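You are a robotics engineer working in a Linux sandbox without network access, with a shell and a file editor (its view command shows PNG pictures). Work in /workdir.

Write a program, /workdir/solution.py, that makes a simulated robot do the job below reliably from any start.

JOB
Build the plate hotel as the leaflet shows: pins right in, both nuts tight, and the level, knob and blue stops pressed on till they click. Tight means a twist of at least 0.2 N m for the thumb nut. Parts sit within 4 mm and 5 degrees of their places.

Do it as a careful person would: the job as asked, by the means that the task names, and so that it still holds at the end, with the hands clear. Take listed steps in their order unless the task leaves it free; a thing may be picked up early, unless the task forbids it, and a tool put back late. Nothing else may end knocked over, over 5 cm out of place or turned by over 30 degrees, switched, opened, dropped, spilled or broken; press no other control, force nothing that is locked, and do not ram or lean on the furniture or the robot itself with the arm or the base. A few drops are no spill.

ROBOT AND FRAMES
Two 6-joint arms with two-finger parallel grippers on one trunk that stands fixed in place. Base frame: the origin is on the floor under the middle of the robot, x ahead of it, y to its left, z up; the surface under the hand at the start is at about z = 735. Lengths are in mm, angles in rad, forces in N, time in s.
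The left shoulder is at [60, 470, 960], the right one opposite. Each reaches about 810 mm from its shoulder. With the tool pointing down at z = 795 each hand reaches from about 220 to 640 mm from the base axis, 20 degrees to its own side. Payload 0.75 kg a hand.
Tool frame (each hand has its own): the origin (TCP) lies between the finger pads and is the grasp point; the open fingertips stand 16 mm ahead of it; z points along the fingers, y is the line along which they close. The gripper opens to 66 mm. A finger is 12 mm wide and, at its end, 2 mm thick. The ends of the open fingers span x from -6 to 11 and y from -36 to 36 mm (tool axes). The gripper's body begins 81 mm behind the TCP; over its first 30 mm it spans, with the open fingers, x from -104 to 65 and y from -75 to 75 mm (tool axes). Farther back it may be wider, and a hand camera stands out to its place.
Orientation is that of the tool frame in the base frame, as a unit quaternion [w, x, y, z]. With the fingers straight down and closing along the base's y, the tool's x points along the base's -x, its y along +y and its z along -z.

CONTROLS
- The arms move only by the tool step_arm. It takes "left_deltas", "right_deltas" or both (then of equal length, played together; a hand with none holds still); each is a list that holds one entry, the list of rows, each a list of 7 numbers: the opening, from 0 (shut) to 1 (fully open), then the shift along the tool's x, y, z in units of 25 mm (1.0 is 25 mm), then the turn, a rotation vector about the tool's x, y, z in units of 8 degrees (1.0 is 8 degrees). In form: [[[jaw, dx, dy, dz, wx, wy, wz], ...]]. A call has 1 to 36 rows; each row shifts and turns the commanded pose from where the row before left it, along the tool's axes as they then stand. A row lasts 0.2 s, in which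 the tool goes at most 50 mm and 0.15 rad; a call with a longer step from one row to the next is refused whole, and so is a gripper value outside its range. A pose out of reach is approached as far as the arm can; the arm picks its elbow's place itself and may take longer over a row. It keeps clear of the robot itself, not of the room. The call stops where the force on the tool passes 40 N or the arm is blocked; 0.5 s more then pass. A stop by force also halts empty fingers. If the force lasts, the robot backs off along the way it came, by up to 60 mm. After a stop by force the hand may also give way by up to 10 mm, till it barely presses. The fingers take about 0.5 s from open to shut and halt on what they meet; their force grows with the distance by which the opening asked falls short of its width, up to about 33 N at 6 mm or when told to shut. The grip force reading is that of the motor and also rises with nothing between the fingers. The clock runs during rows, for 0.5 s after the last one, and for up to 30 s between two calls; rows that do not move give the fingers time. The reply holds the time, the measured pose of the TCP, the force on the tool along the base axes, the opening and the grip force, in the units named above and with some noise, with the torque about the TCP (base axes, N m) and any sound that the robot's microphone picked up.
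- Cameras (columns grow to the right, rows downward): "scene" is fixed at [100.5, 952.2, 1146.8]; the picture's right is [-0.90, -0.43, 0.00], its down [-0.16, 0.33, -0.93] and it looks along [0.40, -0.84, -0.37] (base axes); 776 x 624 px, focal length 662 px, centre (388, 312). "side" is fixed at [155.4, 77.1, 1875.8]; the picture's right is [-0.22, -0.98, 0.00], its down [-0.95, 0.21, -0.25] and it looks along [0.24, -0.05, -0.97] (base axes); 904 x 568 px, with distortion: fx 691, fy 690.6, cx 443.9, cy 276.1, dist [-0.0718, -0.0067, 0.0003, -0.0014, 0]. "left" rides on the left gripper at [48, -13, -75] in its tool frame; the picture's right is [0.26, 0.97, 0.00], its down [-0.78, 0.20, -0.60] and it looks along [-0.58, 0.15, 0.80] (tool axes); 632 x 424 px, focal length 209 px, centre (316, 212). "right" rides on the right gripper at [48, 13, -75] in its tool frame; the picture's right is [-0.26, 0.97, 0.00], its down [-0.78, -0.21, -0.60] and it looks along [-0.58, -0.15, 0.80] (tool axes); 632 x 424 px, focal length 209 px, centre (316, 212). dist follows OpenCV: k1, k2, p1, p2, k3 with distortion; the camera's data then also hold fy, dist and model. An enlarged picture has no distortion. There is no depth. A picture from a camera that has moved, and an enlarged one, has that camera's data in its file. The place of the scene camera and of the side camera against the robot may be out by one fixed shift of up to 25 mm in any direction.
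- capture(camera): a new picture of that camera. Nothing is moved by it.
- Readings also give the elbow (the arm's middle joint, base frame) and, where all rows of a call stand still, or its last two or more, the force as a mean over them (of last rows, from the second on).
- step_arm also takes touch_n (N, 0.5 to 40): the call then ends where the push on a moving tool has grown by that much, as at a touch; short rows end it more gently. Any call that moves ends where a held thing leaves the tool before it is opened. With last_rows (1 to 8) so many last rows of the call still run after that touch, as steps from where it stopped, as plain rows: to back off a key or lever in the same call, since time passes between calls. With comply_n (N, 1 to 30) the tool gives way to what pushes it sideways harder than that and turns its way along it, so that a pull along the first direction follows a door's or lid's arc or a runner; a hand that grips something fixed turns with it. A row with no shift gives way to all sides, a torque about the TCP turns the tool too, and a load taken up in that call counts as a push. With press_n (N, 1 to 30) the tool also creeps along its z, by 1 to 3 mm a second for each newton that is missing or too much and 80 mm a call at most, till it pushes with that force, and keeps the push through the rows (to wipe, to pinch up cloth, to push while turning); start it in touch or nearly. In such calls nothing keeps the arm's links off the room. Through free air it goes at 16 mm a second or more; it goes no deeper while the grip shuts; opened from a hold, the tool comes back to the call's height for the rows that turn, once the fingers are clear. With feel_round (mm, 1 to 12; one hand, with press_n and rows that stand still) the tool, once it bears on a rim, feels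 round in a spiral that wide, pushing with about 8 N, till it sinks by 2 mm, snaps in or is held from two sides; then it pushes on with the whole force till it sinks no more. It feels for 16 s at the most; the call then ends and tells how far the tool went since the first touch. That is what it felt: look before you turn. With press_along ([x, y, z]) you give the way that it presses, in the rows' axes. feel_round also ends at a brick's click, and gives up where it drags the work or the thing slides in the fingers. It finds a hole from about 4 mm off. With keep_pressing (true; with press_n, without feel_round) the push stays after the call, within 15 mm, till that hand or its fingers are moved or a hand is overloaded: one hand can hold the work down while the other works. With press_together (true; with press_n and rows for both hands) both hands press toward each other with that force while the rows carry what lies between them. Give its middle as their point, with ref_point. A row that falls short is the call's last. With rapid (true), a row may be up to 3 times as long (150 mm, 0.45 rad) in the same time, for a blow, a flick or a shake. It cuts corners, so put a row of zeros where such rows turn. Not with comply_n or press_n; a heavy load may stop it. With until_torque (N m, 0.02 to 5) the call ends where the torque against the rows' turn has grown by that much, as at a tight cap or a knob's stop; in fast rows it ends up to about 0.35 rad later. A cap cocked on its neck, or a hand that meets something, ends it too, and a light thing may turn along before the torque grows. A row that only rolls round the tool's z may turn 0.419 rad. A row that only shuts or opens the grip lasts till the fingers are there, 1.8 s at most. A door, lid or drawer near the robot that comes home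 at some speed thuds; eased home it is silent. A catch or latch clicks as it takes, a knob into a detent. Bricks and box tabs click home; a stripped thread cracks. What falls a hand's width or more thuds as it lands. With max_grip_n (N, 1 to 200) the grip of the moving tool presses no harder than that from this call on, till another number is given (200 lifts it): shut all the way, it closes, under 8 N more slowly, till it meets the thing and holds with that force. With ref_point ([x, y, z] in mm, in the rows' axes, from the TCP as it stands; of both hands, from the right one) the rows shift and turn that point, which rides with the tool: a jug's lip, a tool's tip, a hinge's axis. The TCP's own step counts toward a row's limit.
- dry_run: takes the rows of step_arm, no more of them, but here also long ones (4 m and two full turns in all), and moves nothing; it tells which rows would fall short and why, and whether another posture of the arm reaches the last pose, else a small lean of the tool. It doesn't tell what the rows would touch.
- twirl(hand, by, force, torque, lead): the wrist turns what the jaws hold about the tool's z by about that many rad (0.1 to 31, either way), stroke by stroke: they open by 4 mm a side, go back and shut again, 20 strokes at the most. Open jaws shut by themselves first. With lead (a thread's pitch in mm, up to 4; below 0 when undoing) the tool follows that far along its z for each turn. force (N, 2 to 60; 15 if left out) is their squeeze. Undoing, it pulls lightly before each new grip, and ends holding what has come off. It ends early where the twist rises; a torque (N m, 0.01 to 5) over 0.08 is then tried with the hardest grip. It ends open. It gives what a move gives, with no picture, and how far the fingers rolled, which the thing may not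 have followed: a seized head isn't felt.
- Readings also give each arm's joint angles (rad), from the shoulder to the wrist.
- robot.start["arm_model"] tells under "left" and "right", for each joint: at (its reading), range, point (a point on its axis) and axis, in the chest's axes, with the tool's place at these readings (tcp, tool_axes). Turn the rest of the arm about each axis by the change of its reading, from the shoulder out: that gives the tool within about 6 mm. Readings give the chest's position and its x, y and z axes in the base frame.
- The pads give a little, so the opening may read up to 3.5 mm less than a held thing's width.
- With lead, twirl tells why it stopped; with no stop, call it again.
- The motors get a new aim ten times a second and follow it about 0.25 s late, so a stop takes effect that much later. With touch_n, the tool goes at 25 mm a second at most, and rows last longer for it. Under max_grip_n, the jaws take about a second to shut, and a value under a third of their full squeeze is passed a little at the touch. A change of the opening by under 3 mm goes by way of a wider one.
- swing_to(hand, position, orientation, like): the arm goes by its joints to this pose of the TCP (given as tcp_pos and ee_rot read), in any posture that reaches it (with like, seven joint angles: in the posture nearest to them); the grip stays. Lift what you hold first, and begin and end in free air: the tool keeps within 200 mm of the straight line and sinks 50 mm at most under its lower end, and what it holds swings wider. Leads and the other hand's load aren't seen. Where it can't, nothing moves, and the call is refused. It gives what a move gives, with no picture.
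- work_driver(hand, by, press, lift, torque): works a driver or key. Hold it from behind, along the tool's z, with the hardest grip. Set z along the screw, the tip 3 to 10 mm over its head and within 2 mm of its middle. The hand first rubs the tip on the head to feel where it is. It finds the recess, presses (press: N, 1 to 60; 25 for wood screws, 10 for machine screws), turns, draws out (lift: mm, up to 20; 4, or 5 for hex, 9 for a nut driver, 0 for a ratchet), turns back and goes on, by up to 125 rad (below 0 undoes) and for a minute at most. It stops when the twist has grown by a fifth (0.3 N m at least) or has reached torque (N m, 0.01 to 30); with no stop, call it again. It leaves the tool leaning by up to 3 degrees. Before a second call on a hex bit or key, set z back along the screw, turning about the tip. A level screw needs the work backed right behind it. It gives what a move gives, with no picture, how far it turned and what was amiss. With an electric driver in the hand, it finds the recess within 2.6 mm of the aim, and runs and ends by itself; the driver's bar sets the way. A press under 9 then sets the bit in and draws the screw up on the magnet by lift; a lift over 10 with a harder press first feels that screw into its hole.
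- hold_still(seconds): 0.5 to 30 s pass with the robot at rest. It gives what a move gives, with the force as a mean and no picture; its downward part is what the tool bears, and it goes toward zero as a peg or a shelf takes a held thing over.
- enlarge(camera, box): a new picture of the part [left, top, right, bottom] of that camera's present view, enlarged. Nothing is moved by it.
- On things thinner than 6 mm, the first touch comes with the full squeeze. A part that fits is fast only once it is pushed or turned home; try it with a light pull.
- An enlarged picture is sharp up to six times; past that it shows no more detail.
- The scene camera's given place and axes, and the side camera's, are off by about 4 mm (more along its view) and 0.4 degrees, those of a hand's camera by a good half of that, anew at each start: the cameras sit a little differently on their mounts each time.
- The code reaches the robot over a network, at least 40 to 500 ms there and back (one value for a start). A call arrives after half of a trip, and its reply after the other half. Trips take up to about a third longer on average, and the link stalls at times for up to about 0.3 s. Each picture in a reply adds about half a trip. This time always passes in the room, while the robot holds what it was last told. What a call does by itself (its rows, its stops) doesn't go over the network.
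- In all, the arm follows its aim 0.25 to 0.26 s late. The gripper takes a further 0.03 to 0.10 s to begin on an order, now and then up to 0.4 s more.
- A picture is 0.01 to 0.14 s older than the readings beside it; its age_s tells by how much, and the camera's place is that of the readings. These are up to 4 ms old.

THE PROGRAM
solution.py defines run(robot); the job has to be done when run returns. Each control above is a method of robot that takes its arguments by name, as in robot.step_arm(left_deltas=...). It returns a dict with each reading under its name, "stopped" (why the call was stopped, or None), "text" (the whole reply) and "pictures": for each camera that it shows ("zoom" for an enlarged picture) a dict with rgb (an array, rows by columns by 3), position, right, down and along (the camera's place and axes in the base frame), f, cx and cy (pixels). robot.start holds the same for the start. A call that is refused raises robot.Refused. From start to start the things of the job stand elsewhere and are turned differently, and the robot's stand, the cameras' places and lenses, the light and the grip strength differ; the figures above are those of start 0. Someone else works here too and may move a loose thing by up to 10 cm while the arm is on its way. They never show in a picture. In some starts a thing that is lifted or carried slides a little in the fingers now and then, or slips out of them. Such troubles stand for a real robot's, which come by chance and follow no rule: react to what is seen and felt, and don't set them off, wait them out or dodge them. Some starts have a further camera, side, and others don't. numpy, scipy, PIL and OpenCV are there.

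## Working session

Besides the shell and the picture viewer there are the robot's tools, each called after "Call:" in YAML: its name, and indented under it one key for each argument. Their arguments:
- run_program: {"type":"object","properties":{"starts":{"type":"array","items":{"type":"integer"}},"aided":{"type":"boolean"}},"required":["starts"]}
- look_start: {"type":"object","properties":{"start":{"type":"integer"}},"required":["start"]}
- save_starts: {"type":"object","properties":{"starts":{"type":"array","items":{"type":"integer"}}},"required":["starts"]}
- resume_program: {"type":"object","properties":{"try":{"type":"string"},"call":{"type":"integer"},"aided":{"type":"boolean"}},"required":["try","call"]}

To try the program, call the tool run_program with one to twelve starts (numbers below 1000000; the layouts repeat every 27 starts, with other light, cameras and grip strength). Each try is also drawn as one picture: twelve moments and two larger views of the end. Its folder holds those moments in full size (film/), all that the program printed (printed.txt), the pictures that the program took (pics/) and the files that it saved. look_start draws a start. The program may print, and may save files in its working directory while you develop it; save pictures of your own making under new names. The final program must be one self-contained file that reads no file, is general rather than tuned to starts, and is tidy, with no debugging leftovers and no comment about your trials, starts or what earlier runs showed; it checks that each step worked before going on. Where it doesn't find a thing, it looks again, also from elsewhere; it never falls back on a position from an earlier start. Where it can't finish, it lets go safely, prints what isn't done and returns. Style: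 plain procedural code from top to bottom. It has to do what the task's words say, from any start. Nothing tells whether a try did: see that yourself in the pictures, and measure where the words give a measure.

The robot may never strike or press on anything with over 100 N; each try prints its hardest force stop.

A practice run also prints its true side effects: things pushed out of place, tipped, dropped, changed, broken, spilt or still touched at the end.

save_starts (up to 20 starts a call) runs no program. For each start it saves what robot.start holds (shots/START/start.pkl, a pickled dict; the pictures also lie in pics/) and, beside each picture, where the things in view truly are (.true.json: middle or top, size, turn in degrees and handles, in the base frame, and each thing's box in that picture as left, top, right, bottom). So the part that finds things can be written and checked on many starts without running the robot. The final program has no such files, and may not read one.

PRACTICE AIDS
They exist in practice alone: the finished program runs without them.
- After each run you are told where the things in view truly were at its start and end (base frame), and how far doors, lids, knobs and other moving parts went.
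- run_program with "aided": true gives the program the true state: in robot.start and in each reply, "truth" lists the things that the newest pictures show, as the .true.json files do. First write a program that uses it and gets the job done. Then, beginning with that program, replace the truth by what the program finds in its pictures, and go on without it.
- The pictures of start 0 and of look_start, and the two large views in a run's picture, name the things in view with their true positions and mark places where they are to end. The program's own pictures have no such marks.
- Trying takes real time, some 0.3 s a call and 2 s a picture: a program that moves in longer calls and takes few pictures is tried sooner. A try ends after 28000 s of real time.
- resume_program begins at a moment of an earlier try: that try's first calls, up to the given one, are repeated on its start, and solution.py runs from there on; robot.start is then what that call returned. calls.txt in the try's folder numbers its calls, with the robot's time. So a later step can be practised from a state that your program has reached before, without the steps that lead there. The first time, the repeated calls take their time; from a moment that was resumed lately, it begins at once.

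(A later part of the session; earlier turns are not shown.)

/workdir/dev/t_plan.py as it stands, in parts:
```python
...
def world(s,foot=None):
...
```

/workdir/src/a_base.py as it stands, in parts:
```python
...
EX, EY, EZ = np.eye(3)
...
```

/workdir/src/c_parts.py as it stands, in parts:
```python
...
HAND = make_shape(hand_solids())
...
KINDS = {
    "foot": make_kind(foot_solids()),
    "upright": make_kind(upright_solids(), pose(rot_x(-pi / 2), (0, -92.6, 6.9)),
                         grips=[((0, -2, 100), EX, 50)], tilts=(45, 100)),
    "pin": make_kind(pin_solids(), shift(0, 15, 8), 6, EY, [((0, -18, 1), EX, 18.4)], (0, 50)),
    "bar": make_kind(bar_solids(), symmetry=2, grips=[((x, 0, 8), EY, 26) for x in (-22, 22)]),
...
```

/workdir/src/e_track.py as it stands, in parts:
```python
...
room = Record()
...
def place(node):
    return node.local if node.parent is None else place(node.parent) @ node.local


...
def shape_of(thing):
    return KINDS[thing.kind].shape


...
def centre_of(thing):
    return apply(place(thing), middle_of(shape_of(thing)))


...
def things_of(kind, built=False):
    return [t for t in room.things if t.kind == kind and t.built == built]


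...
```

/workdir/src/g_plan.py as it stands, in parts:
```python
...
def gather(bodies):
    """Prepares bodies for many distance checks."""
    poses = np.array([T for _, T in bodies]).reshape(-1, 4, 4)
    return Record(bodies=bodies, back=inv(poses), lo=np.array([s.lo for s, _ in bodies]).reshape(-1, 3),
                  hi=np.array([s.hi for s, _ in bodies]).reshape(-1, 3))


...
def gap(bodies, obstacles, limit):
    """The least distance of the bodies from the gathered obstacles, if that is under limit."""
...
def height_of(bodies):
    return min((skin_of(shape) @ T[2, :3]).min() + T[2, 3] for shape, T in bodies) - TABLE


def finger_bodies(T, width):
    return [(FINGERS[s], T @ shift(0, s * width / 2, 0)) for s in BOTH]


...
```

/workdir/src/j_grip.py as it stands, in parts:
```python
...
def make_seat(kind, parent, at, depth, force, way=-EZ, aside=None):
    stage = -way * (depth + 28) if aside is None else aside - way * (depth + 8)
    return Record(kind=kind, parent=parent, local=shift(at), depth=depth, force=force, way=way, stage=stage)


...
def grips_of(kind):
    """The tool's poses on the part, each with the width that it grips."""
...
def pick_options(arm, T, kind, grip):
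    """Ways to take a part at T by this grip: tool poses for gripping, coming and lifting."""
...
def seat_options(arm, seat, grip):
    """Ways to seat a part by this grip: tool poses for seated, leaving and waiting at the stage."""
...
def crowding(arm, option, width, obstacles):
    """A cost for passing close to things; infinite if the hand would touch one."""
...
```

```bash
cd /workdir; cat src/g_plan.py src/h_look.py src/z_run.py
```

```text
# ---------------------------------------------------------------- keeping clear
# A body is a pair of a shape and its pose in the room.

def skin_of(shape):
    """Points along the shape's edges, thinned out for distance checks."""
    if not hasattr(shape, "skin"):
        points = np.vstack(shape.corners + [shape.all_samples[:, :3]])
        cell = np.clip(norm(shape.hi - shape.lo) / 40, 3, 12)
        shape.skin = points[np.unique(points // cell, axis=0, return_index=True)[1]]
    return shape.skin


def gather(bodies):
    """Prepares bodies for many distance checks."""
    poses = np.array([T for _, T in bodies]).reshape(-1, 4, 4)
    return Record(bodies=bodies, back=inv(poses), lo=np.array([s.lo for s, _ in bodies]).reshape(-1, 3),
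                  hi=np.array([s.hi for s, _ in bodies]).reshape(-1, 3))


def reach_into(shape, points, limit):
    points = points[((points > shape.lo - limit) & (points < shape.hi + limit)).all(1)]
    return min(limit, depth_outside(shape, points).min()) if len(points) else limit


def gap(bodies, obstacles, limit):
    """The least distance of the bodies from the gathered obstacles, if that is under limit."""
    for shape, T in bodies:
        M = obstacles.back @ T
        middle = M[:, :3, :3] @ middle_of(shape) + M[:, :3, 3]
        half = np.abs(M[:, :3, :3]) @ (shape.hi - shape.lo) / 2 + limit
        for i in np.flatnonzero(((middle + half > obstacles.lo) & (middle - half < obstacles.hi)).all(1)):
            other = obstacles.bodies[i][0]
            limit = reach_into(other, apply(M[i], skin_of(shape)), limit)
            limit = reach_into(shape, apply(inv(M[i]), skin_of(other)), limit)
            if limit <= 0:
                return limit
    return limit


def height_of(bodies):
    return min((skin_of(shape) @ T[2, :3]).min() + T[2, 3] for shape, T in bodies) - TABLE


def finger_bodies(T, width):
    return [(FINGERS[s], T @ shift(0, s * width / 2, 0)) for s in BOTH]


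def arm_bodies(arm, q, width):
    """The fingers, the hand and the two limbs."""
    base = place(arm.parent)
    upper, fore, tool = link_poses(arm, q + arm.offsets)
    T = base @ tool @ arm.tool.local
    return finger_bodies(T, width) + [(HAND, T), (LIMB, base @ fore), (LIMB, base @ upper)]


def other_arm(arm):
    return room.arms[arm is room.arms[0]]


def load_of(arm):
    return [t for t in room.things if rides_on(t, arm.tool)]


def surroundings(arm, without=()):
    """The bodies that this arm has to keep clear of."""
    other = other_arm(arm)
    return ([(shape_of(t), place(t)) for t in room.things
             if not any(rides_on(t, node) for node in (arm.tool, *without))]
            + arm_bodies(other, other.q, other.width))


def moving_bodies(arm, q, width):
    T = true_pose(arm, q) @ inv(place(arm.tool))
    return arm_bodies(arm, q, width)[:4] + [(shape_of(t), T @ place(t)) for t in load_of(arm)]


def clearance(arm, q, width, obstacles, limit):
    bodies = moving_bodies(arm, q, width)
    return gap(bodies, obstacles, min(limit, height_of(bodies)))


def way_is_clear(arm, stops, obstacles, margin):
    """Whether the way through these joint angles keeps the margin, which narrows toward its ends."""
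    width = max(arm.jaw, arm.width)
    path = [q for a, b in zip(stops, stops[1:]) for q in steps_between(arm, a, b, 14, 0.09)]
    spare = [clearance(arm, q, width, obstacles, margin) for q in (stops[0], stops[-1])]
    for k in sorted(range(len(path)), key=lambda k: k * 0.618034 % 1):
        needed = min(margin, spare[0] - 1 + 1.5 * k, spare[1] - 1 + 1.5 * (len(path) - 1 - k))
        if clearance(arm, path[k], width, obstacles, margin) < needed:
            return False
    return True


def raised(arm, q, amounts):
    """q with the shoulder raised and the elbow folded by these angles."""
    return np.clip(q + [0, -amounts[0] - amounts[1] / 2, amounts[1], 0, 0, 0], LOWEST, HIGHEST)


def find_way(arm, goal):
    """Joint angles to pass through on the way to goal, or None."""
    obstacles, chance = gather(surroundings(arm)), np.random.RandomState(0)
    lifts = [(0, 0), (0.12, 0), (0.25, 0), (0.2, 0.4), (0.4, 0.2), (0.55, 0.5)]
    ways = sorted(itertools.product(lifts, lifts), key=np.sum)
    ways += list(chance.uniform((-0.1, -0.4), (0.7, 1.0), (60, 2, 2)))
    for margin, (first, last) in itertools.product((24, 12), ways):
        stops = [arm.q, raised(arm, arm.q, first), raised(arm, goal, last), goal]
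        if way_is_clear(arm, stops, obstacles, margin):
            return stops
    return None


def eased(arm, stops):
    """A path through the stops that starts and ends slowly."""
    fine = np.array([stops[0]] + [q for a, b in zip(stops, stops[1:]) for q in steps_between(arm, a, b, 6, 0.02)])
    moves = np.array([twist_of(inv(tool_pose(arm, a)) @ tool_pose(arm, b)) for a, b in zip(fine, fine[1:])])
    cost = np.r_[0, np.cumsum(np.maximum(norm(moves[:, :3], axis=1) / 40, norm(moves[:, 3:], axis=1) / 0.135) + 1e-9)]
    count = int(cost[-1] + 2.5)
    pace = np.minimum(np.minimum(np.arange(count) + 1, count - np.arange(count) - 0.4), 2.5)
    return list(np.array([np.interp(np.cumsum(pace) / pace.sum() * cost[-1], cost, j) for j in fine.T]).T)


def travel(arm, goal):
    stops = find_way(arm, goal)
    return stops is not None and follow(arm, eased(arm, stops))


def line_to(arm, T, step=8, start=None):
    """Joint angles that take the tool straight to T, or None."""
    start = place(arm.tool) if start is None else start
    move = twist_of(inv(start) @ T)
    count = int(max(norm(move[:3]) / step, norm(move[3:]) / 0.1)) + 1
    path = [joints_for(arm, blend(start, T, (k + 1) / count)) for k in range(count)]
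    if any(q is None for q in path) or np.abs(np.diff([path[0]] + path, axis=0)).max() > 0.8:
        return None
    return path


def glide(arm, T, step=8):
    path = line_to(arm, T, step)
    return path is not None and follow(arm, path)


def park(arm):
    goal = np.array([-0.25, -0.6, 1.9, 0, 1.3, 0])
    if np.abs(arm.q - goal)[:3].max() > 0.1:
        travel(arm, np.r_[goal[:5], arm.q[5]])


def awkwardness(q):
    """A cost for postures near the arm's limits or a straight wrist."""
    near = np.minimum(q - LOWEST, HIGHEST - q)
    return np.square(np.maximum(1 - near / [0.3, 0.2, 0.35, 0.3, 0.35, 0.3], 0)).sum() + 0.1 * abs(q[3])
# ---------------------------------------------------------------- looking

def shoot(arm, part=None):
    """A picture from the hand's camera, or an enlarged part of it."""
    if part is None:
        picture = make_picture(room.robot.capture(camera=arm.name)["pictures"][arm.name])
    else:
        picture = make_picture(room.robot.enlarge(camera=arm.name, box=[int(v) for v in part])["pictures"]["zoom"])
    miss = twist_of(inv(tool_pose(arm, arm.q)) @ picture.pose @ inv(arm.mount))
    J = jacobian(arm, arm.q) * np.array([1, 1, 1, 600, 600, 600])[:, None]
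    set_joints(arm, arm.q + J.T @ np.linalg.solve(J @ J.T + 100 * np.eye(6), miss * [1, 1, 1, 600, 600, 600]))
    return picture


def frame_round(arm, points, margin):
    """The part of the camera's view that holds these points and a margin in mm."""
    X = apply(inv(place(arm.camera)), points)
    X = X[in_picture(arm.lens, X, -60)]
    if not len(X):
        return None
    uv, slack = project(arm.lens, X), margin * arm.lens.f / X[:, 2:]
    lo, hi = np.maximum((uv - slack).min(0), 0), np.minimum((uv + slack).max(0), arm.lens.size)
    half = arm.lens.size * np.clip(((hi - lo) / arm.lens.size).max(), 0.2, 1) / 2
    middle = np.clip((lo + hi) / 2, half, arm.lens.size - half)
    return None if half[0] > 0.42 * arm.lens.size[0] else [*(middle - half), *(middle + half)]


def blockers_for(arm, thing, camera, q=None):
    """What may hide the thing from the arm's camera, as seen from there."""
    other, back = other_arm(arm), inv(camera)
    tool = camera @ inv(arm.camera.local)
    carried = tool @ inv(place(arm.tool))
    found = [(shape, back @ T, 0.8) for shape, T in finger_bodies(tool, arm.width)]
    found += [(shape, back @ T, 8) for shape, T in arm_bodies(other, other.q, other.width)]
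    return found + [(shape_of(t), back @ (carried if rides_on(t, arm.tool) else np.eye(4)) @ place(t), 0.3)
                    for t in room.things if t is not thing and t.kind != "unseen"]


def fit_from_coarse(pictures, shape, Z, S, blockers, slack):
    """Fits in ever sharper pictures, starting as wide as the covariance S asks for, up to slack mm."""
    fit, bodies = Record(pose=Z, cov=S, match=0.0, count=0, score=0.0), [(shape, np.eye(4))]
    sharpest = max(p.f for p in pictures)
    for usable in [p for p in pictures if p.f < 0.4 * sharpest], pictures:
        edges = edges_in_view(usable, bodies, fit.pose, (), 12)
        if len(edges):
            picture = max(usable, key=lambda p: p.f)
            J = edge_geometry(picture, edges, fit.pose)[2]
            doubt = 1.5 * np.sqrt(np.percentile(((J @ fit.cov) * J).sum(1), 80))
            first = np.clip(min(doubt, slack * np.median(norm(J[:, :3], axis=1))), 2.5, 14)
            fit = fit_pose(usable, bodies, fit.pose, S, blockers, np.geomspace(first, 1, 4 if first < 5 else 6), Z)
    return fit


def fit_noise(shape, Z, f):
    """What one fit can be off by, however many edges agree: most along the line of sight."""
    size, middle = norm(shape.hi - shape.lo), middle_of(shape)
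    sight = Z[:3, :3].T @ apply(Z, middle)
    blur = 0.08 + 0.25 * norm(sight) / f
    noise = np.diag([blur ** 2] * 3 + [(2 * blur / size) ** 2] * 3)
    noise[:3, :3] += np.outer(sight, sight) * (1.5 * blur / size) ** 2
    return adjoint(shift(middle)) @ noise @ adjoint(shift(middle)).T


def fit_thing(arm, pictures, thing, slack=10):
    """Fits the thing to the pictures, near where it is believed to be."""
    shape = shape_of(thing)
    Z, H = relative(thing, arm.camera)
    S = H @ room.cov @ H.T + fit_noise(shape, Z, max(p.f for p in pictures))
    fit = fit_from_coarse(pictures, shape, Z, S, blockers_for(arm, thing, place(arm.camera)), slack)
    fit.H, fit.S, fit.change = H, S, twist_of(inv(Z) @ fit.pose)
    fit.surprise = fit.change @ inv(S) @ fit.change
    return fit


def observe(arm, pictures, thing, least=0.55):
    """Whether the thing is where it is believed to be; if so, that is taken in. None if out of sight."""
    fit = fit_thing(arm, pictures, thing)
    if fit.count < 12:
        return None
    if fit.match < least or fit.surprise > 40:
        return False
    correct(fit.H, fit.S, fit.change, fit.cov)
    return True


def calibrate_camera(arm, picture):
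    """Finds how the camera sits on the hand, from the fingers in its picture."""
    Z, H = relative(arm.tool, arm.camera)
    S = H @ room.cov @ H.T + np.diag(np.square([0.15, 0.15, 0.2, 0.001, 0.001, 0.001]))
    fit = fit_pose([picture], finger_bodies(np.eye(4), arm.width), Z, S, (), (10, 8, 6, 4, 3, 2, 1.4, 1.4))
    if fit.match > 0.5:
        correct(H, S, twist_of(inv(Z) @ fit.pose), fit.cov)
    arm.lens = Record(f=picture.f, centre=picture.centre, size=picture.size)


def views_of(arm, point, distance, leans, across):
    """Joint angles that put the point into the clear half of the picture, the handiest first."""
    hold = inv(arm.camera.local @ pose(rot_x(0.45)) @ shift(0, 0, distance))
    found = []
    for lean, heading, roll in itertools.product(radians(leans), range(12), range(12)):
        ray = pose(rot_z(heading * pi / 6) @ rot_y(pi - lean) @ rot_z(roll * pi / 6), point)
        q = joints_for(arm, ray @ hold) if lean > 0 or heading == 0 else None
        if q is not None:
            askew = 0 if across is None else 1 - ray[:3, 0] @ across
            found.append((awkwardness(q) + 2 * lean + 0.15 * np.abs(q - arm.q).sum() + 6 * askew, q))
    return [q for _, q in sorted(found, key=lambda item: item[0])]


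def go_and_view(arm, point, distance, leans=(0, 15, 30, 45), across=None):
    """Brings the camera to where it sees the point, the picture's right along across if that is given."""
    obstacles = gather(surroundings(arm))
    for q in views_of(arm, point, distance, leans, across):
        if clearance(arm, q, max(arm.jaw, arm.width), obstacles, 30) >= 30 and travel(arm, q):
            return True
    return False


def shoot_clear_half(arm):
    width, height = arm.lens.size
    return [shoot(arm, (left * width, 0, (left + 0.55) * width, 0.55 * height)) for left in (0, 0.45)]
def set_up(robot):
    vars(room).update(robot=robot, cov=np.zeros((0, 0)), nodes=[], things=[], missing=[], clicks=0, verbose=0)
    stand = add_thing("stand", None, np.eye(4), [0.1, 0.1, 12, 0.002, 0.002, 0.001])
    room.arms = [add_arm(name, stand, robot.start) for name in ("left", "right")]
    for arm in room.arms:
        calibrate_camera(arm, make_picture(robot.start["pictures"][arm.name]))
    for kind, count in KIT.items():
        for _ in range(count):
            lose(add_thing(kind, None, np.eye(4)))
```

```bash
cd /workdir; cat src/i_find.py src/j_grip.py; cat dev/t_plan.py dev/build.py dev/load.py dev/draw.py dev/mont.py dev/t_find.py
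```

```text
# ---------------------------------------------------------------- finding things on the table

KIT = {"foot": 1, "leaflet": 1, "nest": 4, "upright": 2, "bar": 1, "holder with target": 1,
       "knob": 1, "level": 1, "pin": 2, "stop": 4, "post": 1, "nut": 2}
COLOURS = {"knob": "red", "level": "green", "pin": "yellow", "stop": "blue", "post": "dark", "nut": "dark"}
SEARCH = {"foot": ((0, 2 * pi), [0]), "leaflet": ((-2, -1.1), [0]), "bar": ((0, pi), [0]),
          **dict.fromkeys(("nest", "upright"), ((0, pi), [0, pi])),
          "pin": ((0, pi), [a + b for a in (0, pi) for b in (0, 0.4, -0.4)]),
          **dict.fromkeys(("post", "holder with target"), ((0, pi), [0, 0.5, -0.5]))}
WHOLE_TABLE = 530, 0, 750


def ramp(value, lo, hi):
    return np.clip((value - lo) / (hi - lo), 0, 1).astype(np.float32)


def table_points(arm, uv):
    """Where the rays through these pixels meet the table's plane; far away for those that miss it."""
    camera = place(arm.camera)
    rays = np.c_[(uv - arm.lens.centre) / arm.lens.f, np.ones(len(uv))] @ camera[:3, :3].T
    return camera[:3, 3] + rays * (camera[2, 3] - TABLE) / np.maximum(-rays[:, 2:], 0.05)


def colour_classes(tone, bench):
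    """How well each pixel fits each class of colour, judged against the blue of the table."""
    red, green, blue = np.moveaxis(tone, 2, 0)
    light, warm, fresh = (red + green + blue) / 3, red - blue, green - (red + blue) / 2
    bluish = bench & (warm < np.percentile(warm[bench], 12) + 0.07)
    warm, fresh = warm - np.median(warm[bluish]), fresh - np.median(fresh[bluish])
    plain = (bench & (np.abs(warm) < 0.07)).astype(np.float32)
    total, weight = [cv2.blur(m, (121, 121)) for m in (plain * light, plain)]
    light = light - (total + 0.02 * np.median(light[bluish])) / (weight + 0.02)
    table = ramp(np.abs(warm), 0.17, 0.09) * ramp(light, 0.3, 0.15) * ramp(light, -0.9, -0.6)
    return dict(table=table, solid=1 - table, blue=ramp(warm, -0.1, -0.3),
                dark=ramp(light, -0.25, -0.55) * ramp(warm, 0, 0.12) * ramp(warm, 0.8, 0.6),
                red=ramp(warm, 0.5, 0.8) * ramp(fresh, -0.08, -0.2),
                green=ramp(warm, 0.15, 0.35) * ramp(fresh - 0.5 * warm, -0.17, -0.08) * ramp(fresh, 0.04, 0.12),
                yellow=ramp(warm, 0.4, 0.65) * ramp(fresh, -0.06, 0.04) * ramp(fresh - 0.5 * warm, -0.08, -0.17))


def colour_maps(arm, pictures):
    """The classes of colour over the camera's whole view; "free" marks where the table could show."""
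    camera, size = place(arm.camera), tuple(int(v) for v in arm.lens.size)
    uv = np.stack(np.meshgrid(np.arange(1.5, size[0], 4), np.arange(1.5, size[1], 4)), -1)
    points = table_points(arm, uv.reshape(-1, 2))
    free = unhidden(apply(inv(camera), points + 2 * EZ), blockers_for(arm, None, camera))
    bench = free & (np.abs(points[:, :2] - (530, 0)) < (360, 620)).all(1)
    free, bench = [cv2.resize(m.reshape(uv.shape[:2]).astype(np.uint8), size) > 0 for m in (free, bench)]
    maps = {"free": np.zeros(size[::-1], np.float32)}
    for picture in pictures:
        scale = arm.lens.f / picture.f
        M = np.c_[np.eye(2) * scale, arm.lens.centre - picture.centre * scale]
        tone = cv2.warpAffine(picture.tone, M, size, flags=cv2.INTER_NEAREST)
        shown = tone[..., 0] > 0
        if (shown & bench).sum() > 500:
            for name, image in dict(colour_classes(tone, shown & bench), free=free).items():
                maps.setdefault(name, 0 * maps["free"])[shown] = image[shown]
    return maps


def probes_of(kind, rest):
    """Pairs of a colour and points of a resting thing that show it: first inside it, then beside it."""
    shape, back = KINDS[kind].shape, inv(rest)
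    large = kind in ("foot", "leaflet")
    margin, top = (7, 70) if large else (5, np.inf)
    points = np.random.RandomState(0).uniform(shape.lo - 2 * margin, shape.hi + 2 * margin, (20000, 3))
    depth, feet = depth_outside(shape, points), apply(back, apply(rest, points) * (1, 1, 0))
    covered = sight_blocked(shape, apply(back, 1e4 * EZ), feet, 0.8 * margin).any(1)
    rim = np.minimum(points - shape.lo, shape.hi - points)[:, shape.hi - shape.lo > 100].min(1, initial=99)
    points = apply(rest, points)
    low = (points[:, 2] > 0) & (points[:, 2] < top)
    inside = points[(depth < -1) & low & ((rim > 5) & (rim < 16) if large else True)]
    beside = points[(depth > margin) & (depth < 1.5 * margin) & low & ~covered]
    probes = [(COLOURS.get(kind, "solid"), inside[:40]), ("table", beside[:40])]
    return probes + [("dark", points[(depth < 0) & (points[:, 2] > 22)][:24])] * (kind == "foot")


def map_values(arm, image, points):
    """The image's values at rows of points in the room; zero outside it."""
    uv = project(arm.lens, apply(inv(place(arm.camera)), points)).astype(np.float32)
    return np.vstack([cv2.remap(image, uv[k:k + 30000], None, cv2.INTER_NEAREST) for k in range(0, len(uv), 30000)])


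def likely_spots(arm, maps, probes, turns, near, count):
    """The places and turns on the table where the probes best fit the colours; near is (x, y, radius)."""
    colour, inside = probes[0]
    size = norm(inside[:, :2], axis=1).max()
    step = np.clip(size / 20, 2.5, 7)
    grid = np.stack(np.meshgrid(*[np.arange(c - near[2], c + near[2], step) for c in near[:2]], [TABLE]), -1)
    grid = grid.reshape(-1, 3)
    nearby = cv2.dilate(maps[colour] * maps["free"], np.ones((9, 9) if size > 90 else (1, 1)))
    grid = grid[(np.abs(grid[:, :2] - (530, 0)) < (360, 720)).all(1)
                & (map_values(arm, nearby, grid[:, None] + np.percentile(inside[:, 2], 25) * EZ)[:, 0] > 0.4)]
    if not len(grid):
        return []
    turns = np.arange(*turns, np.clip(2.2 * step / size, 0.07, 0.4))
    scores = np.ones((len(turns), len(grid)))
    for colour, points in probes:
        image = (maps[colour] - 0.6) * maps["free"]
        scores *= [1 + map_values(arm, image, grid[:, None] + points @ rot_z(a).T).mean(1) / 0.6 for a in turns]
    found = []
    while len(found) < count and scores.max() > 1.25:
        a, k = np.unravel_index(scores.argmax(), scores.shape)
        found.append(pose(rot_z(turns[a]), grid[k]))
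        scores[:, norm(grid - grid[k], axis=1) < 20 + size / 3] = 0
    return found


def set_on_table(thing, T, doubt):
    """Believes the thing to rest at T, give or take doubt in mm and a hundredth of that in rad."""
    thing.parent, thing.local = None, T
    level = [5, 0.04, 0.04] if thing.kind == "leaflet" else [0.3, 0.003, 0.003]
    loosen(thing, spread_at(upright_frame(thing), [doubt, doubt, *level, doubt / 100]), 0)


def rate_guess(arm, pictures, maps, thing, spot, rest, probes):
    """Fits the thing as resting near the spot; the fit's merit is zero if it is not there."""
    kind, shape = thing.kind, shape_of(thing)
    set_on_table(thing, spot @ rest, 30)
    fit = fit_thing(arm, pictures, thing, np.clip(norm(shape.hi) / 20, 3, 10))
    fit.guess, T = thing.local, thing.local @ twist_pose(fit.change)
    inside, beside = [apply(T @ inv(rest), points)[None] for _, points in probes[:2]]
    shown = map_values(arm, maps["free"], np.hstack([inside, beside])).mean()
    filled = map_values(arm, maps[probes[0][0]], inside).mean()
    others = gather([(shape_of(t), place(t)) for t in room.things if t.kind not in ("unseen", "stand")])
    sound = (fit.match > 0.72 and fit.count > 15 and fit.surprise < 30 and filled > 0.45 * shown
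             and shown > {"foot": 0.6, "leaflet": 0.6, "nest": 0.75, "upright": 0.75}.get(kind, 0.93)
             and gap([(shape, T)], others, 0) > -4)
    fit.merit = sound * fit.match ** 2 * fit.score
    if room.verbose: print('   ',kind, spot[:2, 3], round(yaw_of(spot), 2), 'match',round(fit.match, 2), fit.count, round(fit.score), 'sur',round(fit.surprise, 1),'shown', round(shown, 2),'filled',round(filled,2),sound)
    return fit


def find_in_view(arm, pictures, maps, thing, near=WHOLE_TABLE):
    """Looks for a missing thing in these pictures."""
    kind, rest = thing.kind, KINDS[thing.kind].rest
    probes = probes_of(kind, rest)
    turns, flips = SEARCH.get(kind, ((0, 0.01), [0]))
    for spot in likely_spots(arm, maps, probes, turns, near, 3):
        best = max((rate_guess(arm, pictures, maps, thing, spot @ pose(rot_z(a)), rest, probes) for a in flips),
                   key=lambda fit: fit.merit)
        if best.merit > 0:
            set_on_table(thing, best.guess, 30)
            correct(best.H, best.S, best.change, best.cov)
            room.missing.remove(thing)
            room.things.append(thing)
            return True
    return False


def lose(thing):
    room.things.remove(thing)
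    room.missing.append(thing)


def study(arm, pictures):
    """Follows up the known things in these pictures and looks for the missing ones."""
    for thing in sorted(room.things, key=lambda t: -norm(shape_of(t).hi)):
        if thing.kind in KIT and thing.kind != "leaflet":
            observe(arm, pictures, thing, 0.65)
    for kind in KIT:
        for thing in [t for t in room.missing if t.kind == kind]:
            maps = colour_maps(arm, pictures)
            if "table" not in maps or not find_in_view(arm, pictures, maps, thing):
                break


SURVEY = [((480, 130), 430, (0, 15, 30), 0), ((330, 280), 420, (0, 15), 0), ((660, 280), 400, (0, 15, 30), 0),
          ((470, 60), 300, (45,), 1), ((470, 60), 300, (45,), -1)]
SECOND_LOOKS = [((x, y), 330, (0, 15, 30), quarter) for quarter in (0, 2)
                for x, y in ((700, 480), (300, 480), (500, 450), (290, 80), (720, 100), (520, 200))]


def scan(arm, views, needed=None):
    """Studies the table from these views on the arm's side, all of them or while needed() holds."""
    for (x, y), distance, leans, quarter in views:
        if needed is None or needed():
            arm.jaw = OPEN
            across = rot_z(arm.side * quarter * pi / 2) @ EY
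            if go_and_view(arm, (x, -arm.side * y, TABLE), distance, leans, across):
                study(arm, shoot_clear_half(arm))


def look_for(kinds):
    """Searches the table for the missing things of these kinds."""
    def needed():
        return any(t.kind in kinds for t in room.missing)
    for views, arm in itertools.product((SECOND_LOOKS[:6], SURVEY[:3] + SECOND_LOOKS[6:]), room.arms[::-1]):
        if needed():
            park(other_arm(arm))
            scan(arm, views, needed)
    return not needed()


def survey():
    """Finds the kit and, from seeing it in many postures, the arms' offsets."""
    unseen = add_thing("unseen", None, np.eye(4))
    for arm in room.arms:
        park(other_arm(arm))
        scan(arm, SURVEY)
    look_for(KIT)
    room.things.remove(unseen)
# ---------------------------------------------------------------- choosing a grip
# A seat says where a kind of part belongs in a parent. The part enters along the seat's way,
# by its depth, and waits for that at the stage.

BACK_OFF, SPARE = 65, 14


def make_seat(kind, parent, at, depth, force, way=-EZ, aside=None):
    stage = -way * (depth + 28) if aside is None else aside - way * (depth + 8)
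    return Record(kind=kind, parent=parent, local=shift(at), depth=depth, force=force, way=way, stage=stage)


def seat_pose(seat):
    return seat.local if seat.parent is None else place(seat.parent) @ seat.local


def grips_of(kind):
    """The tool's poses on the part, each with the width that it grips."""
    found = []
    for (point, across, width), angle, flip in itertools.product(KINDS[kind].grips, np.arange(48) * pi / 24, BOTH):
        along, closing = turn(across * angle) @ -EZ, flip * across
        R = np.c_[np.cross(closing, along), closing, along]
        if len(KINDS[kind].turns) != 24 or angle < pi:
            found.append((pose(R, point - R @ PAD), width))
    return found


def lean_of(T):
    return np.arccos(np.clip(-T[2, 2], -1, 1))


def reach_through(arm, poses):
    """The joint angles for these tool poses and their awkwardness, if they join up."""
    path = []
    for T in poses:
        path.append(joints_for(arm, T))
        if path[-1] is None or np.abs(path[-1] - path[0]).max() > 1.1:
            return None
    return Record(poses=poses, path=path, cost=max(awkwardness(q) for q in path))


def pick_options(arm, T, kind, grip):
    """Ways to take a part at T by this grip: tool poses for gripping, coming and lifting."""
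    found = []
    for symmetry in KINDS[kind].turns:
        tool = T @ symmetry @ grip
        if lean_of(tool) < radians(62):
            option = reach_through(arm, [tool, tool @ shift(0, 0, -BACK_OFF), shift(0, 0, 45) @ tool])
            if option:
                option.symmetry = symmetry
                option.cost += 0.6 * lean_of(tool) ** 2
                found.append(option)
    return sorted(found, key=lambda option: option.cost)


def seat_options(arm, seat, grip):
    """Ways to seat a part by this grip: tool poses for seated, leaving and waiting at the stage."""
    found, goal, (least, most) = [], seat_pose(seat), KINDS[seat.kind].tilts
    for symmetry in KINDS[seat.kind].turns:
        tool = goal @ symmetry @ grip
        if least <= lean_of(tool) <= most:
            option = reach_through(arm, [tool, tool @ shift(0, 0, -50), shift(goal[:3, :3] @ seat.stage) @ tool])
            if option:
                option.symmetry = symmetry
                found.append(option)
    return sorted(found, key=lambda option: option.cost)


def crowding(arm, option, width, obstacles):
    """A cost for passing close to things; infinite if the hand would touch one."""
    q, cost = option.path, 0
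    for angles in q[0], (q[0] + q[1]) / 2, q[1], q[2]:
        bodies = arm_bodies(arm, angles, min(width + SPARE, OPEN))
        tips, hand = gap(bodies[:2], obstacles, 9), gap(bodies[2:4], obstacles, min(20, height_of(bodies[2:4])))
        if tips < 2 or hand < 7 or height_of(bodies[:2]) < 2:
            return np.inf
        cost = max(cost, (9 - tips) / 5 + (20 - hand) / 12)
    return cost


def seen_near(arm, shape, T, point, blockers):
    """How many of the shape's edge samples near a point show; all as seen from the camera."""
    edges = edges_in_view([arm.lens], [(shape, np.eye(4))], T, blockers, 1)
    return (norm(apply(T, edges[:, :3]) - point, axis=1) < 35).sum()


def blindness(arm, seat, option, grip, width):
    """A cost for not seeing the seat and the part's leading end from the stage."""
    if seat.parent is None:
        return 0
    back, shape, goal = inv(option.poses[2] @ arm.camera.local), KINDS[seat.kind].shape, seat_pose(seat)
    fingers = [(s, back @ T, 0.8) for s, T in finger_bodies(option.poses[2], width)]
    others = [(shape_of(t), back @ place(t), 0.3) for t in room.things if t.built and t is not seat.parent]
    part, tip = back @ option.poses[2] @ inv(grip), leading_end(seat.kind)
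    counts = [seen_near(arm, shape, part, apply(part, tip), fingers),
              seen_near(arm, shape_of(seat.parent), back @ place(seat.parent),
                        apply(back @ goal, tip - seat.depth * seat.way), fingers + others + [(shape, part, 0.3)])]
    return sum(1.5 * np.exp(-count / 25) for count in counts)


def leading_end(kind):
    return np.array({"nest": (0, 83, 0), "pin": (0, 29, 0)}.get(kind, (0, 0, 0)), float)


def best_of(options, penalty):
    """The cheapest of options that are sorted by cost, once a penalty is added."""
    best = None
    for option in options:
        if best is not None and option.cost >= best.total - 0.15:
            break
        option.total = option.cost + penalty(option)
        if option.total < (np.inf if best is None else best.total):
            best = option
    return best


def plan_move(parts, seats, arms=None):
    """The best way to bring one of the parts into one of the seats, or None."""
    kind, drafts, best = parts[0].kind, [], None
    for arm, (grip, width) in itertools.product(arms or room.arms, grips_of(kind)):
        puts = [(seat, seat_options(arm, seat, grip)) for seat in seats]
        if any(options for _, options in puts) and gap(
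                finger_bodies(grip, width + 5) + [(HAND, grip)], gather([(KINDS[kind].shape, np.eye(4))]), 1) > 0:
            for part in parts:
                picks = pick_options(arm, place(part), kind, grip)
                drafts += [Record(cost=picks[0].cost + options[0].cost, arm=arm, grip=grip, width=width, part=part,
                                  seat=seat, picks=picks, puts=options) for seat, options in puts if picks and options]
    for plan in sorted(drafts, key=lambda plan: plan.cost):
        if best is not None and plan.cost >= best.total - 0.15:
            break
        arm, obstacles = plan.arm, gather([(shape_of(t), place(t)) for t in room.things if t is not plan.part])
        plan.put = best_of(plan.puts, lambda option: crowding(arm, option, plan.width, obstacles))
        plan.pick = plan.put and best_of(plan.picks, lambda option: crowding(arm, option, plan.width, obstacles))
        if plan.pick:
            plan.total = plan.pick.total + plan.put.total + blindness(arm, plan.seat, plan.put, plan.grip, plan.width)
            if best is None or plan.total < best.total:
                best = plan
    return best
exec(open('dev/t_find.py').read().split("if __name__")[0])
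def world(s,foot=None):
    st=pickle.load(open(f'shots/{s}/start.pkl','rb'));set_up(Record(start=st))
    for a in room.arms: set_joints(a,np.array([-0.25, -0.6, 1.9, 0, 1.3, 0]))
    for t in truths(s):
        k=names[t['name']];c=t['centre'];R=rot_z(radians(t['yaw']))
        if k=='foot' and foot: c=foot;R=rot_z(-pi/2)
        m=[u for u in room.missing if u.kind==k]
        if not m: continue
        T=pose(R,(c[0],c[1],TABLE))@KINDS[k].rest;m[0].local=T
        m[0].local=shift(*(np.array(c)-centre_of(m[0]))[:2],0)@T
        room.missing.remove(m[0]);room.things.append(m[0])
    for k,p in(('knob',(530,440)),('level',(610,390)),('leaflet',(680,270)),('stop',(660,-230)),('stop',(640,-340))):
        m=[u for u in room.missing if u.kind==k]
        if m: m[0].local=pose(rot_z(-pi/2),(*p,TABLE))@KINDS[k].rest;room.missing.remove(m[0]);room.things.append(m[0])
def show(plan):
    a=plan.arm;f=lambda o:f"lean {np.degrees(lean_of(o.poses[0])):.0f} az {np.degrees(np.arctan2(o.poses[0][1,2],o.poses[0][0,2])):.0f} cam {'low' if o.poses[0][2,0]<0 else 'top'} c {o.cost:.1f}+{o.total-o.cost:.1f}"
    return f"{plan.part.kind} {a.name} | pick {f(plan.pick)} | put {f(plan.put)} | total {plan.total:.1f}"
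def sim(s,verbose,foot=None):
    world(s,foot);F=things_of('foot')[0];F.built=True;log=[]
    def do(seats):
        out=[];seats=list(seats)
        while seats:
            k=seats[0].kind;parts=things_of(k)
            if not parts: log.append(k+':none');return out
            t=time.time();plan=plan_move(parts,seats)
            if plan is None: part,seat=parts[0],seats[0];log.append(f'{k}:FAIL@{centre_of(part)[:2].round()},{np.degrees(yaw_of(place(part))):.0f}')
            else:
                part,seat=plan.part,plan.seat
                if plan.total>4: log.append(f'{k}:{plan.total:.1f}')
                if verbose: print(show(plan),round(time.time()-t,1),'s')
            part.parent,part.local,part.built=seat.parent,seat.local,True
            seats=[x for x in seats if x is not seat];out.append(part)
        return out
    ups=do([make_seat('upright',F,(x,75.8,14),40,10) for x in(-60,60)])
    do([make_seat('pin',F,(x,61.8,34),29,10,EY) for x in(-60,60)])
    bar=do([make_seat('bar',F,(0,75.8,199.2),23,5)])
    do([make_seat('nut',u,(0,0,195.2),13,5) for u in ups])
    do([make_seat('knob',bar[0],(0,0,10),12,20)])
    for p in(71.7,142):
        ns=do([make_seat('nest',u,(0,-93.1,p-21.8),21.8,5,aside=-25*EY) for u in ups])
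        do([make_seat('stop',n,(0,-74.6,29.8),10,20) for n in ns])
    post=do([make_seat('post',F,(138,-59.8,14),16,10)])
    do([make_seat('level',F,(-135.3,-59.8,14),6,20)])
    for h in things_of('holder with target'): h.kind='holder';add_thing('target',h,shift(0,0,6))
    if post: do([make_seat('target',post[0],(0,0,44),14,5)])
    print(s,place(F)[:2,3].round(),round(np.degrees(yaw_of(place(F)))),log,flush=True)
if __name__=='__main__':
    for s in sys.argv[2:]: sim(s,int(sys.argv[1]))
import sys,glob
def source(): return '\n\n\n'.join(open(f).read().strip('\n') for f in sorted(glob.glob('/workdir/src/*.py')))+'\n'
if __name__=='__main__':
    s=source()
    for f in sys.argv[1:]: s+='\n\n'+open(f).read()
    open('/workdir/solution.py','w').write(s);compile(s,'solution.py','exec');print(len(s.split('\n')),'lines')
import sys,glob,pickle,time,json,os
sys.path.insert(0,'/workdir/dev')
for _f in sorted(glob.glob('/workdir/src/*.py')): exec(compile(open(_f).read(),_f,'exec'))
exec(open('/workdir/dev/draw.py').read())
from mont import mont
np.set_printoptions(precision=2,suppress=True,linewidth=200)
def draw(pictures,groups,k=0,s=2,gamma=0.7):
    p=pictures[k]
    im=cv2.resize((255*(p.rgb/255.)**gamma).astype(np.uint8),None,fx=s,fy=s,interpolation=cv2.INTER_CUBIC)
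    for g in groups:
        bodies,T=g[:2];bl=g[2] if len(g)>2 else ()
        S=edges_in_view([p],bodies,T,bl)
        if not len(S): continue
        J,miss,w,us=edge_equations([p],S,T,1)
        uv=(project(p,apply(T,S[:,:3]))+0.5)*s-0.5
        for u,ww in zip(uv,w): cv2.circle(im,(int(u[0]*8),int(u[1]*8)),8,(0,255,0) if ww>0.4 else (255,0,0),-1,cv2.LINE_AA,3)
    return im
import numpy as np,cv2
def mont(ims,name,cols=3,w=632,gamma=1.0,labels=None):
    T=[]
    for k,im in enumerate(ims):
        if gamma!=1: im=(255*(im/255.)**gamma).astype(np.uint8)
        h=int(im.shape[0]*w/im.shape[1]);im=cv2.resize(np.ascontiguousarray(im),(w,h),interpolation=cv2.INTER_AREA)
        if labels: cv2.putText(im,str(labels[k]),(4,16),0,0.5,(255,255,0),1)
        T.append(im)
    h=max(t.shape[0] for t in T);W=np.zeros((h*((len(T)+cols-1)//cols),w*cols,3),np.uint8)
    for k,t in enumerate(T): W[(k//cols)*h:(k//cols)*h+t.shape[0],(k%cols)*w:(k%cols+1)*w]=t
    cv2.imwrite(name,W[...,::-1])
exec(open('dev/load.py').read())
names={'hotel foot':'foot','slotted upright':'upright','locking pin':'pin','plate nest':'nest','tie bar':'bar','target post':'post','camera target':'holder with target','thumb nut':'nut','plate stop':'stop'}
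def load_view(o):
    name,qs,ws,pics=o
    for a,q,w in zip(room.arms,qs,ws): set_joints(a,q);a.width=w
    for p in pics: p.tone=np.log(cv2.GaussianBlur(p.rgb.astype(np.float32), (0, 0), 0.7) + 25)
    return [a for a in room.arms if a.name==name][0],pics
def overlay(arm,p,s=1):
    c=place(arm.camera)
    return draw([p],[([(shape_of(t),np.eye(4))],inv(c)@place(t),blockers_for(arm,t,c)) for t in room.things if t.kind not in('stand','unseen')],s=s,gamma=1)
def truths(s):
    T={}
    for f in glob.glob(f'/workdir/shots/{s}/pics/*.true.json'):
        for t in json.load(open(f))['things']:
            if t['name'] in names: T[(t['name'],tuple(t['centre']))]=t
    return list(T.values())
def compare(s):
    T=truths(s);out=[]
    for t in room.things:
        c=[u for u in T if names[u['name']]==t.kind]
        if c:
            u=min(c,key=lambda u:norm(np.array(u['centre'])-centre_of(t)));d=centre_of(t)-u['centre']
            if norm(d)<30: out.append(f"{t.kind[:4]} {d[0]:.0f},{d[1]:.0f},{np.degrees(wrap(yaw_of(place(t))-radians(u['yaw'])))*(len(KINDS[t.kind].turns)<7):.0f}")
            else: out.append(f'{t.kind}@{centre_of(t)[:2].round()}')
    print('  '+' | '.join(out))
if __name__=='__main__':
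  for s in sys.argv[2:]:
    st,out=pickle.load(open(f'data/survey{s}.pkl','rb'));set_up(Record(start=st));room.verbose=int(sys.argv[1]);ims=[];t=time.time()
    for k,o in enumerate(out):
        arm,pics=load_view(o);n=len(room.things);study(arm,pics)
        if room.verbose: print(k,arm.name,[t.kind for t in room.things[n:]])
        ims+=[overlay(arm,p) for p in pics]
    print(s,round(time.time()-t),'s missing',[t.kind for t in room.missing],[np.degrees(a.offsets).round(1) for a in room.arms],room.things[0].local[2,3].round(1));compare(s)
  mont(ims,'v/a.png',cols=4,w=470)
```

View /workdir/start0/pics/000_scene.png

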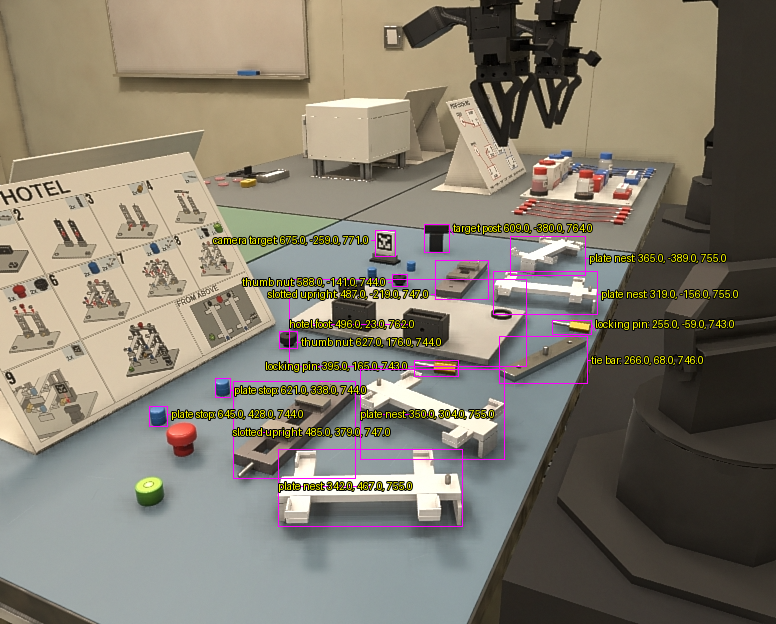

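```bash
cd /workdir; ls -t v | head -60 | tr '\n' ' '; ls runs; cat > /tmp/d1.py <<'EOF'
exec(open('dev/t_plan.py').read().split("if __name__=='__main__':\n    for s in sys.argv[2:]: sim")[0])
world('3');F=things_of('foot')[0];F.built=True
print(place(F))
for kind,seats in (('pin',[make_seat('pin',F,(x,61.8,34),29,10,EY) for x in(-60,60)]),('bar',[make_seat('bar',F,(0,75.8,199.2),23,5)]),('post',[make_seat('post',F,(138,-59.8,14),16,10)])):
    parts=things_of(kind);print(kind,[centre_of(p).round() for p in parts])
    for arm in room.arms:
        for grip,width in grips_of(kind):
            so=[seat_options(arm,s,grip) for s in seats]
            po=[pick_options(arm,place(p),kind,grip) for p in parts]
            if any(so) and any(po):
                g=gap(finger_bodies(grip, width + 5) + [(HAND, grip)], gather([(KINDS[kind].shape, np.eye(4))]), 1)
                obs=gather([(shape_of(t), place(t)) for t in room.things if t not in parts])
                print(arm.name,grip[:3,2].round(2),round(g,1),[[round(crowding(arm,o,width,obs),1) for o in x] for x in so],[[ (round(crowding(arm,o,width,obs),1), round(height_of(finger_bodies(o.poses[0],width)),1)) for o in x] for x in po])
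EOF
python /tmp/d1.py 2>&1 | head -70
```

```text
a.png b.png 001_start0
004_start3
005_start2
005_start3
006_start3
006_start4
006_start5
006_start6
007_start3
008_start3
009_start3
010_start3
011_start3
012_start20
012_start3
012_start7
013_start11
013_start15
013_start19
013_start23
013_start3
013_start8
[[  0.   1.   0. 455.]
 [ -1.   0.   0. -30.]
 [  0.   0.   1. 735.]
 [  0.   0.   0.   1.]]
pin [array([278., 101., 743.]), array([ 270., -159.,  743.])]
left [ 0.    0.26 -0.97] 1 [[0], []] [[(inf, np.float64(3.2)), (inf, np.float64(-3.8))], [(inf, np.float64(-3.8))]]
left [ 0.    0.26 -0.97] 1 [[0], []] [[(inf, np.float64(3.3)), (inf, np.float64(-3.8))], [(inf, np.float64(-3.8))]]
left [ 0.    0.38 -0.92] 1 [[0], []] [[(inf, np.float64(2.7))], []]
left [ 0.    0.38 -0.92] 1 [[0], []] [[(inf, np.float64(2.9))], []]
left [ 0.    0.5  -0.87] 1 [[0], []] [[(inf, np.float64(2.4))], []]
left [ 0.    0.5  -0.87] 1 [[0], []] [[(inf, np.float64(2.7))], []]
left [ 0.    0.61 -0.79] 1 [[0], []] [[(inf, np.float64(2.2))], []]
left [ 0.    0.61 -0.79] 1 [[0], []] [[(inf, np.float64(2.5))], []]
left [ 0.    0.71 -0.71] 1 [[0], []] [[(inf, np.float64(2.1))], []]
left [ 0.    0.71 -0.71] 1 [[np.float64(0.6)], []] [[(inf, np.float64(2.5))], []]
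left [0.   0.71 0.71] 1 [[np.float64(0.8)], []] [[(inf, np.float64(0.5))], []]
left [0.   0.71 0.71] 1 [[0], []] [[(inf, np.float64(0.1))], []]
left [0.   0.61 0.79] 1 [[0], []] [[(inf, np.float64(0.5))], []]
left [0.   0.61 0.79] 1 [[0], []] [[(inf, np.float64(0.2))], []]
left [0.   0.5  0.87] 1 [[0], []] [[(inf, np.float64(0.7))], []]
left [0.   0.5  0.87] 1 [[0], []] [[(inf, np.float64(0.4))], []]
left [0.   0.38 0.92] 1 [[0], []] [[(inf, np.float64(0.9))], []]
left [0.   0.38 0.92] 1 [[0], []] [[(inf, np.float64(0.7))], []]
left [0.   0.26 0.97] 1 [[0], []] [[(inf, np.float64(1.3)), (inf, np.float64(-4.8))], [(inf, np.float64(-4.8))]]
left [0.   0.26 0.97] 1 [[0], []] [[(inf, np.float64(1.2)), (inf, np.float64(-4.8))], [(inf, np.float64(-4.8))]]
right [ 0.  0. -1.] 1 [[], [np.float64(0.9)]] [[(inf, np.float64(-3.1))], [(np.float64(1.3), np.float64(4.3)), (inf, np.float64(-3.1))]]
right [ 0.  0. -1.] 1 [[], [np.float64(0.4)]] [[(inf, np.float64(-3.1))], [(inf, np.float64(4.3)), (inf, np.float64(-3.1))]]
right [ 0.    0.13 -0.99] 1 [[], [np.float64(0.5)]] [[(np.float64(0.9), np.float64(3.7)), (inf, np.float64(-3.5))], [(inf, np.float64(3.7)), (inf, np.float64(-3.5))]]
right [ 0.    0.13 -0.99] 1 [[], [0]] [[(inf, np.float64(3.8)), (inf, np.float64(-3.5))], [(inf, np.float64(3.8)), (inf, np.float64(-3.5))]]
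right [ 0.    0.26 -0.97] 1 [[], [0]] [[(inf, np.float64(3.2)), (inf, np.float64(-3.8))], [(inf, np.float64(3.2))]]
right [ 0.    0.26 -0.97] 1 [[], [0]] [[(inf, np.float64(3.3)), (inf, np.float64(-3.8))], [(inf, np.float64(3.3))]]
right [ 0.    0.38 -0.92] 1 [[], [0]] [[(inf, np.float64(2.7))], [(inf, np.float64(2.7))]]
right [ 0.    0.38 -0.92] 1 [[], [0]] [[(inf, np.float64(2.9))], [(inf, np.float64(2.9))]]
right [ 0.    0.5  -0.87] 1 [[], [0]] [[(inf, np.float64(2.4))], [(inf, np.float64(2.4))]]
right [ 0.    0.5  -0.87] 1 [[], [0]] [[(inf, np.float64(2.7))], [(inf, np.float64(2.7))]]
right [ 0.    0.61 -0.79] 1 [[], [0]] [[(inf, np.float64(2.2))], [(inf, np.float64(2.2))]]
right [ 0.    0.61 -0.79] 1 [[], [0]] [[(inf, np.float64(2.5))], [(inf, np.float64(2.5))]]
right [ 0.    0.71 -0.71] 1 [[0], [0]] [[(inf, np.float64(2.1))], [(inf, np.float64(2.1))]]
right [ 0.    0.71 -0.71] 1 [[np.float64(0.6)], [np.float64(0.6)]] [[(inf, np.float64(2.5))], [(inf, np.float64(2.5))]]
right [0.   0.71 0.71] 1 [[np.float64(0.8)], [np.float64(0.8)]] [[(inf, np.float64(0.5))], [(inf, np.float64(0.5))]]
right [0.   0.71 0.71] 1 [[0], [0]] [[(inf, np.float64(0.1))], [(inf, np.float64(0.1))]]
right [0.   0.61 0.79] 1 [[], [0]] [[(inf, np.float64(0.5))], [(inf, np.float64(0.5))]]
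right [0.   0.61 0.79] 1 [[], [0]] [[(inf, np.float64(0.2))], [(inf, np.float64(0.2))]]
right [0.   0.5  0.87] 1 [[], [0]] [[(inf, np.float64(0.7))], [(inf, np.float64(0.7))]]
right [0.   0.5  0.87] 1 [[], [0]] [[(inf, np.float64(0.4))], [(inf, np.float64(0.4))]]
right [0.   0.38 0.92] 1 [[], [0]] [[(inf, np.float64(0.9))], [(inf, np.float64(0.9))]]
right [0.   0.38 0.92] 1 [[], [0]] [[(inf, np.float64(0.7))], [(inf, np.float64(0.7))]]
right [0.   0.26 0.97] 1 [[], [0]] [[(inf, np.float64(1.3)), (inf, np.float64(-4.8))], [(inf, np.float64(1.3))]]
right [0.   0.26 0.97] 1 [[], [0]] [[(inf, np.float64(1.2)), (inf, np.float64(-4.8))], [(inf, np.float64(1.2))]]
right [0.   0.13 0.99] 1 [[], [0]] [[(inf, np.float64(1.8)), (inf, np.float64(-4.5))], [(inf, np.float64(1.8)), (inf, np.float64(-4.5))]]
right [0.   0.13 0.99] 1 [[], [np.float64(0.5)]] [[(inf, np.float64(1.7)), (inf, np.float64(-4.5))], [(inf, np.float64(1.7)), (inf, np.float64(-4.5))]]
right [0. 0. 1.] 1 [[], [np.float64(0.5)]] [[(inf, np.float64(-4.1))], [(inf, np.float64(2.3)), (inf, np.float64(-4.1))]]
right [0. 0. 1.] 1 [[], [np.float64(1.1)]] [[(inf, np.float64(-4.1))], [(np.float64(1.4), np.float64(2.3)), (inf, np.float64(-4.1))]]
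bar [array([272., -45., 746.])]
left [-0.87  0.   -0.5 ] -11.1 [[0]] [[(inf, np.float64(1.3))]]
left [-0.87  0.   -0.5 ] 1 [[0]] [[(inf, np.float64(1.8))]]
left [ 0.87  0.   -0.5 ] 1 [[0]] [[(inf, np.float64(1.8))]]
left [ 0.87  0.   -0.5 ] 1 [[0]] [[(inf, np.float64(1.3))]]
left [ 0.79  0.   -0.61] 1 [[0]] [[(inf, np.float64(1.6))]]
left [ 0.79  0.   -0.61] 1 [[0]] [[(inf, np.float64(1.2))]]
left [-0.79  0.   -0.61] 1 [[0]] [[(inf, np.float64(1.2))]]
left [-0.79  0.   -0.61] 1 [[0]] [[(inf, np.float64(1.6))]]
left [-0.87  0.   -0.5 ] 1 [[0]] [[(inf, np.float64(1.3))]]
left [-0.87  0.   -0.5 ] 1 [[0]] [[(inf, np.float64(1.8))]]
left [ 0.87  0.   -0.5 ] 1 [[0]] [[(inf, np.float64(1.8))]]
left [ 0.87  0.   -0.5 ] -12.7 [[0]] [[(inf, np.float64(1.3))]]
right [-0.71  0.   -0.71] 1 [[0]] [[(inf, np.float64(1.5))]]
right [-0.79  0.   -0.61] 1 [[0]] [[(inf, np.float64(1.6))]]
right [ 0.87  0.   -0.5 ] 1 [[0]] [[(inf, np.float64(1.8))]]
right [ 0.79  0.   -0.61] 1 [[0]] [[(inf, np.float64(1.6))]]
```

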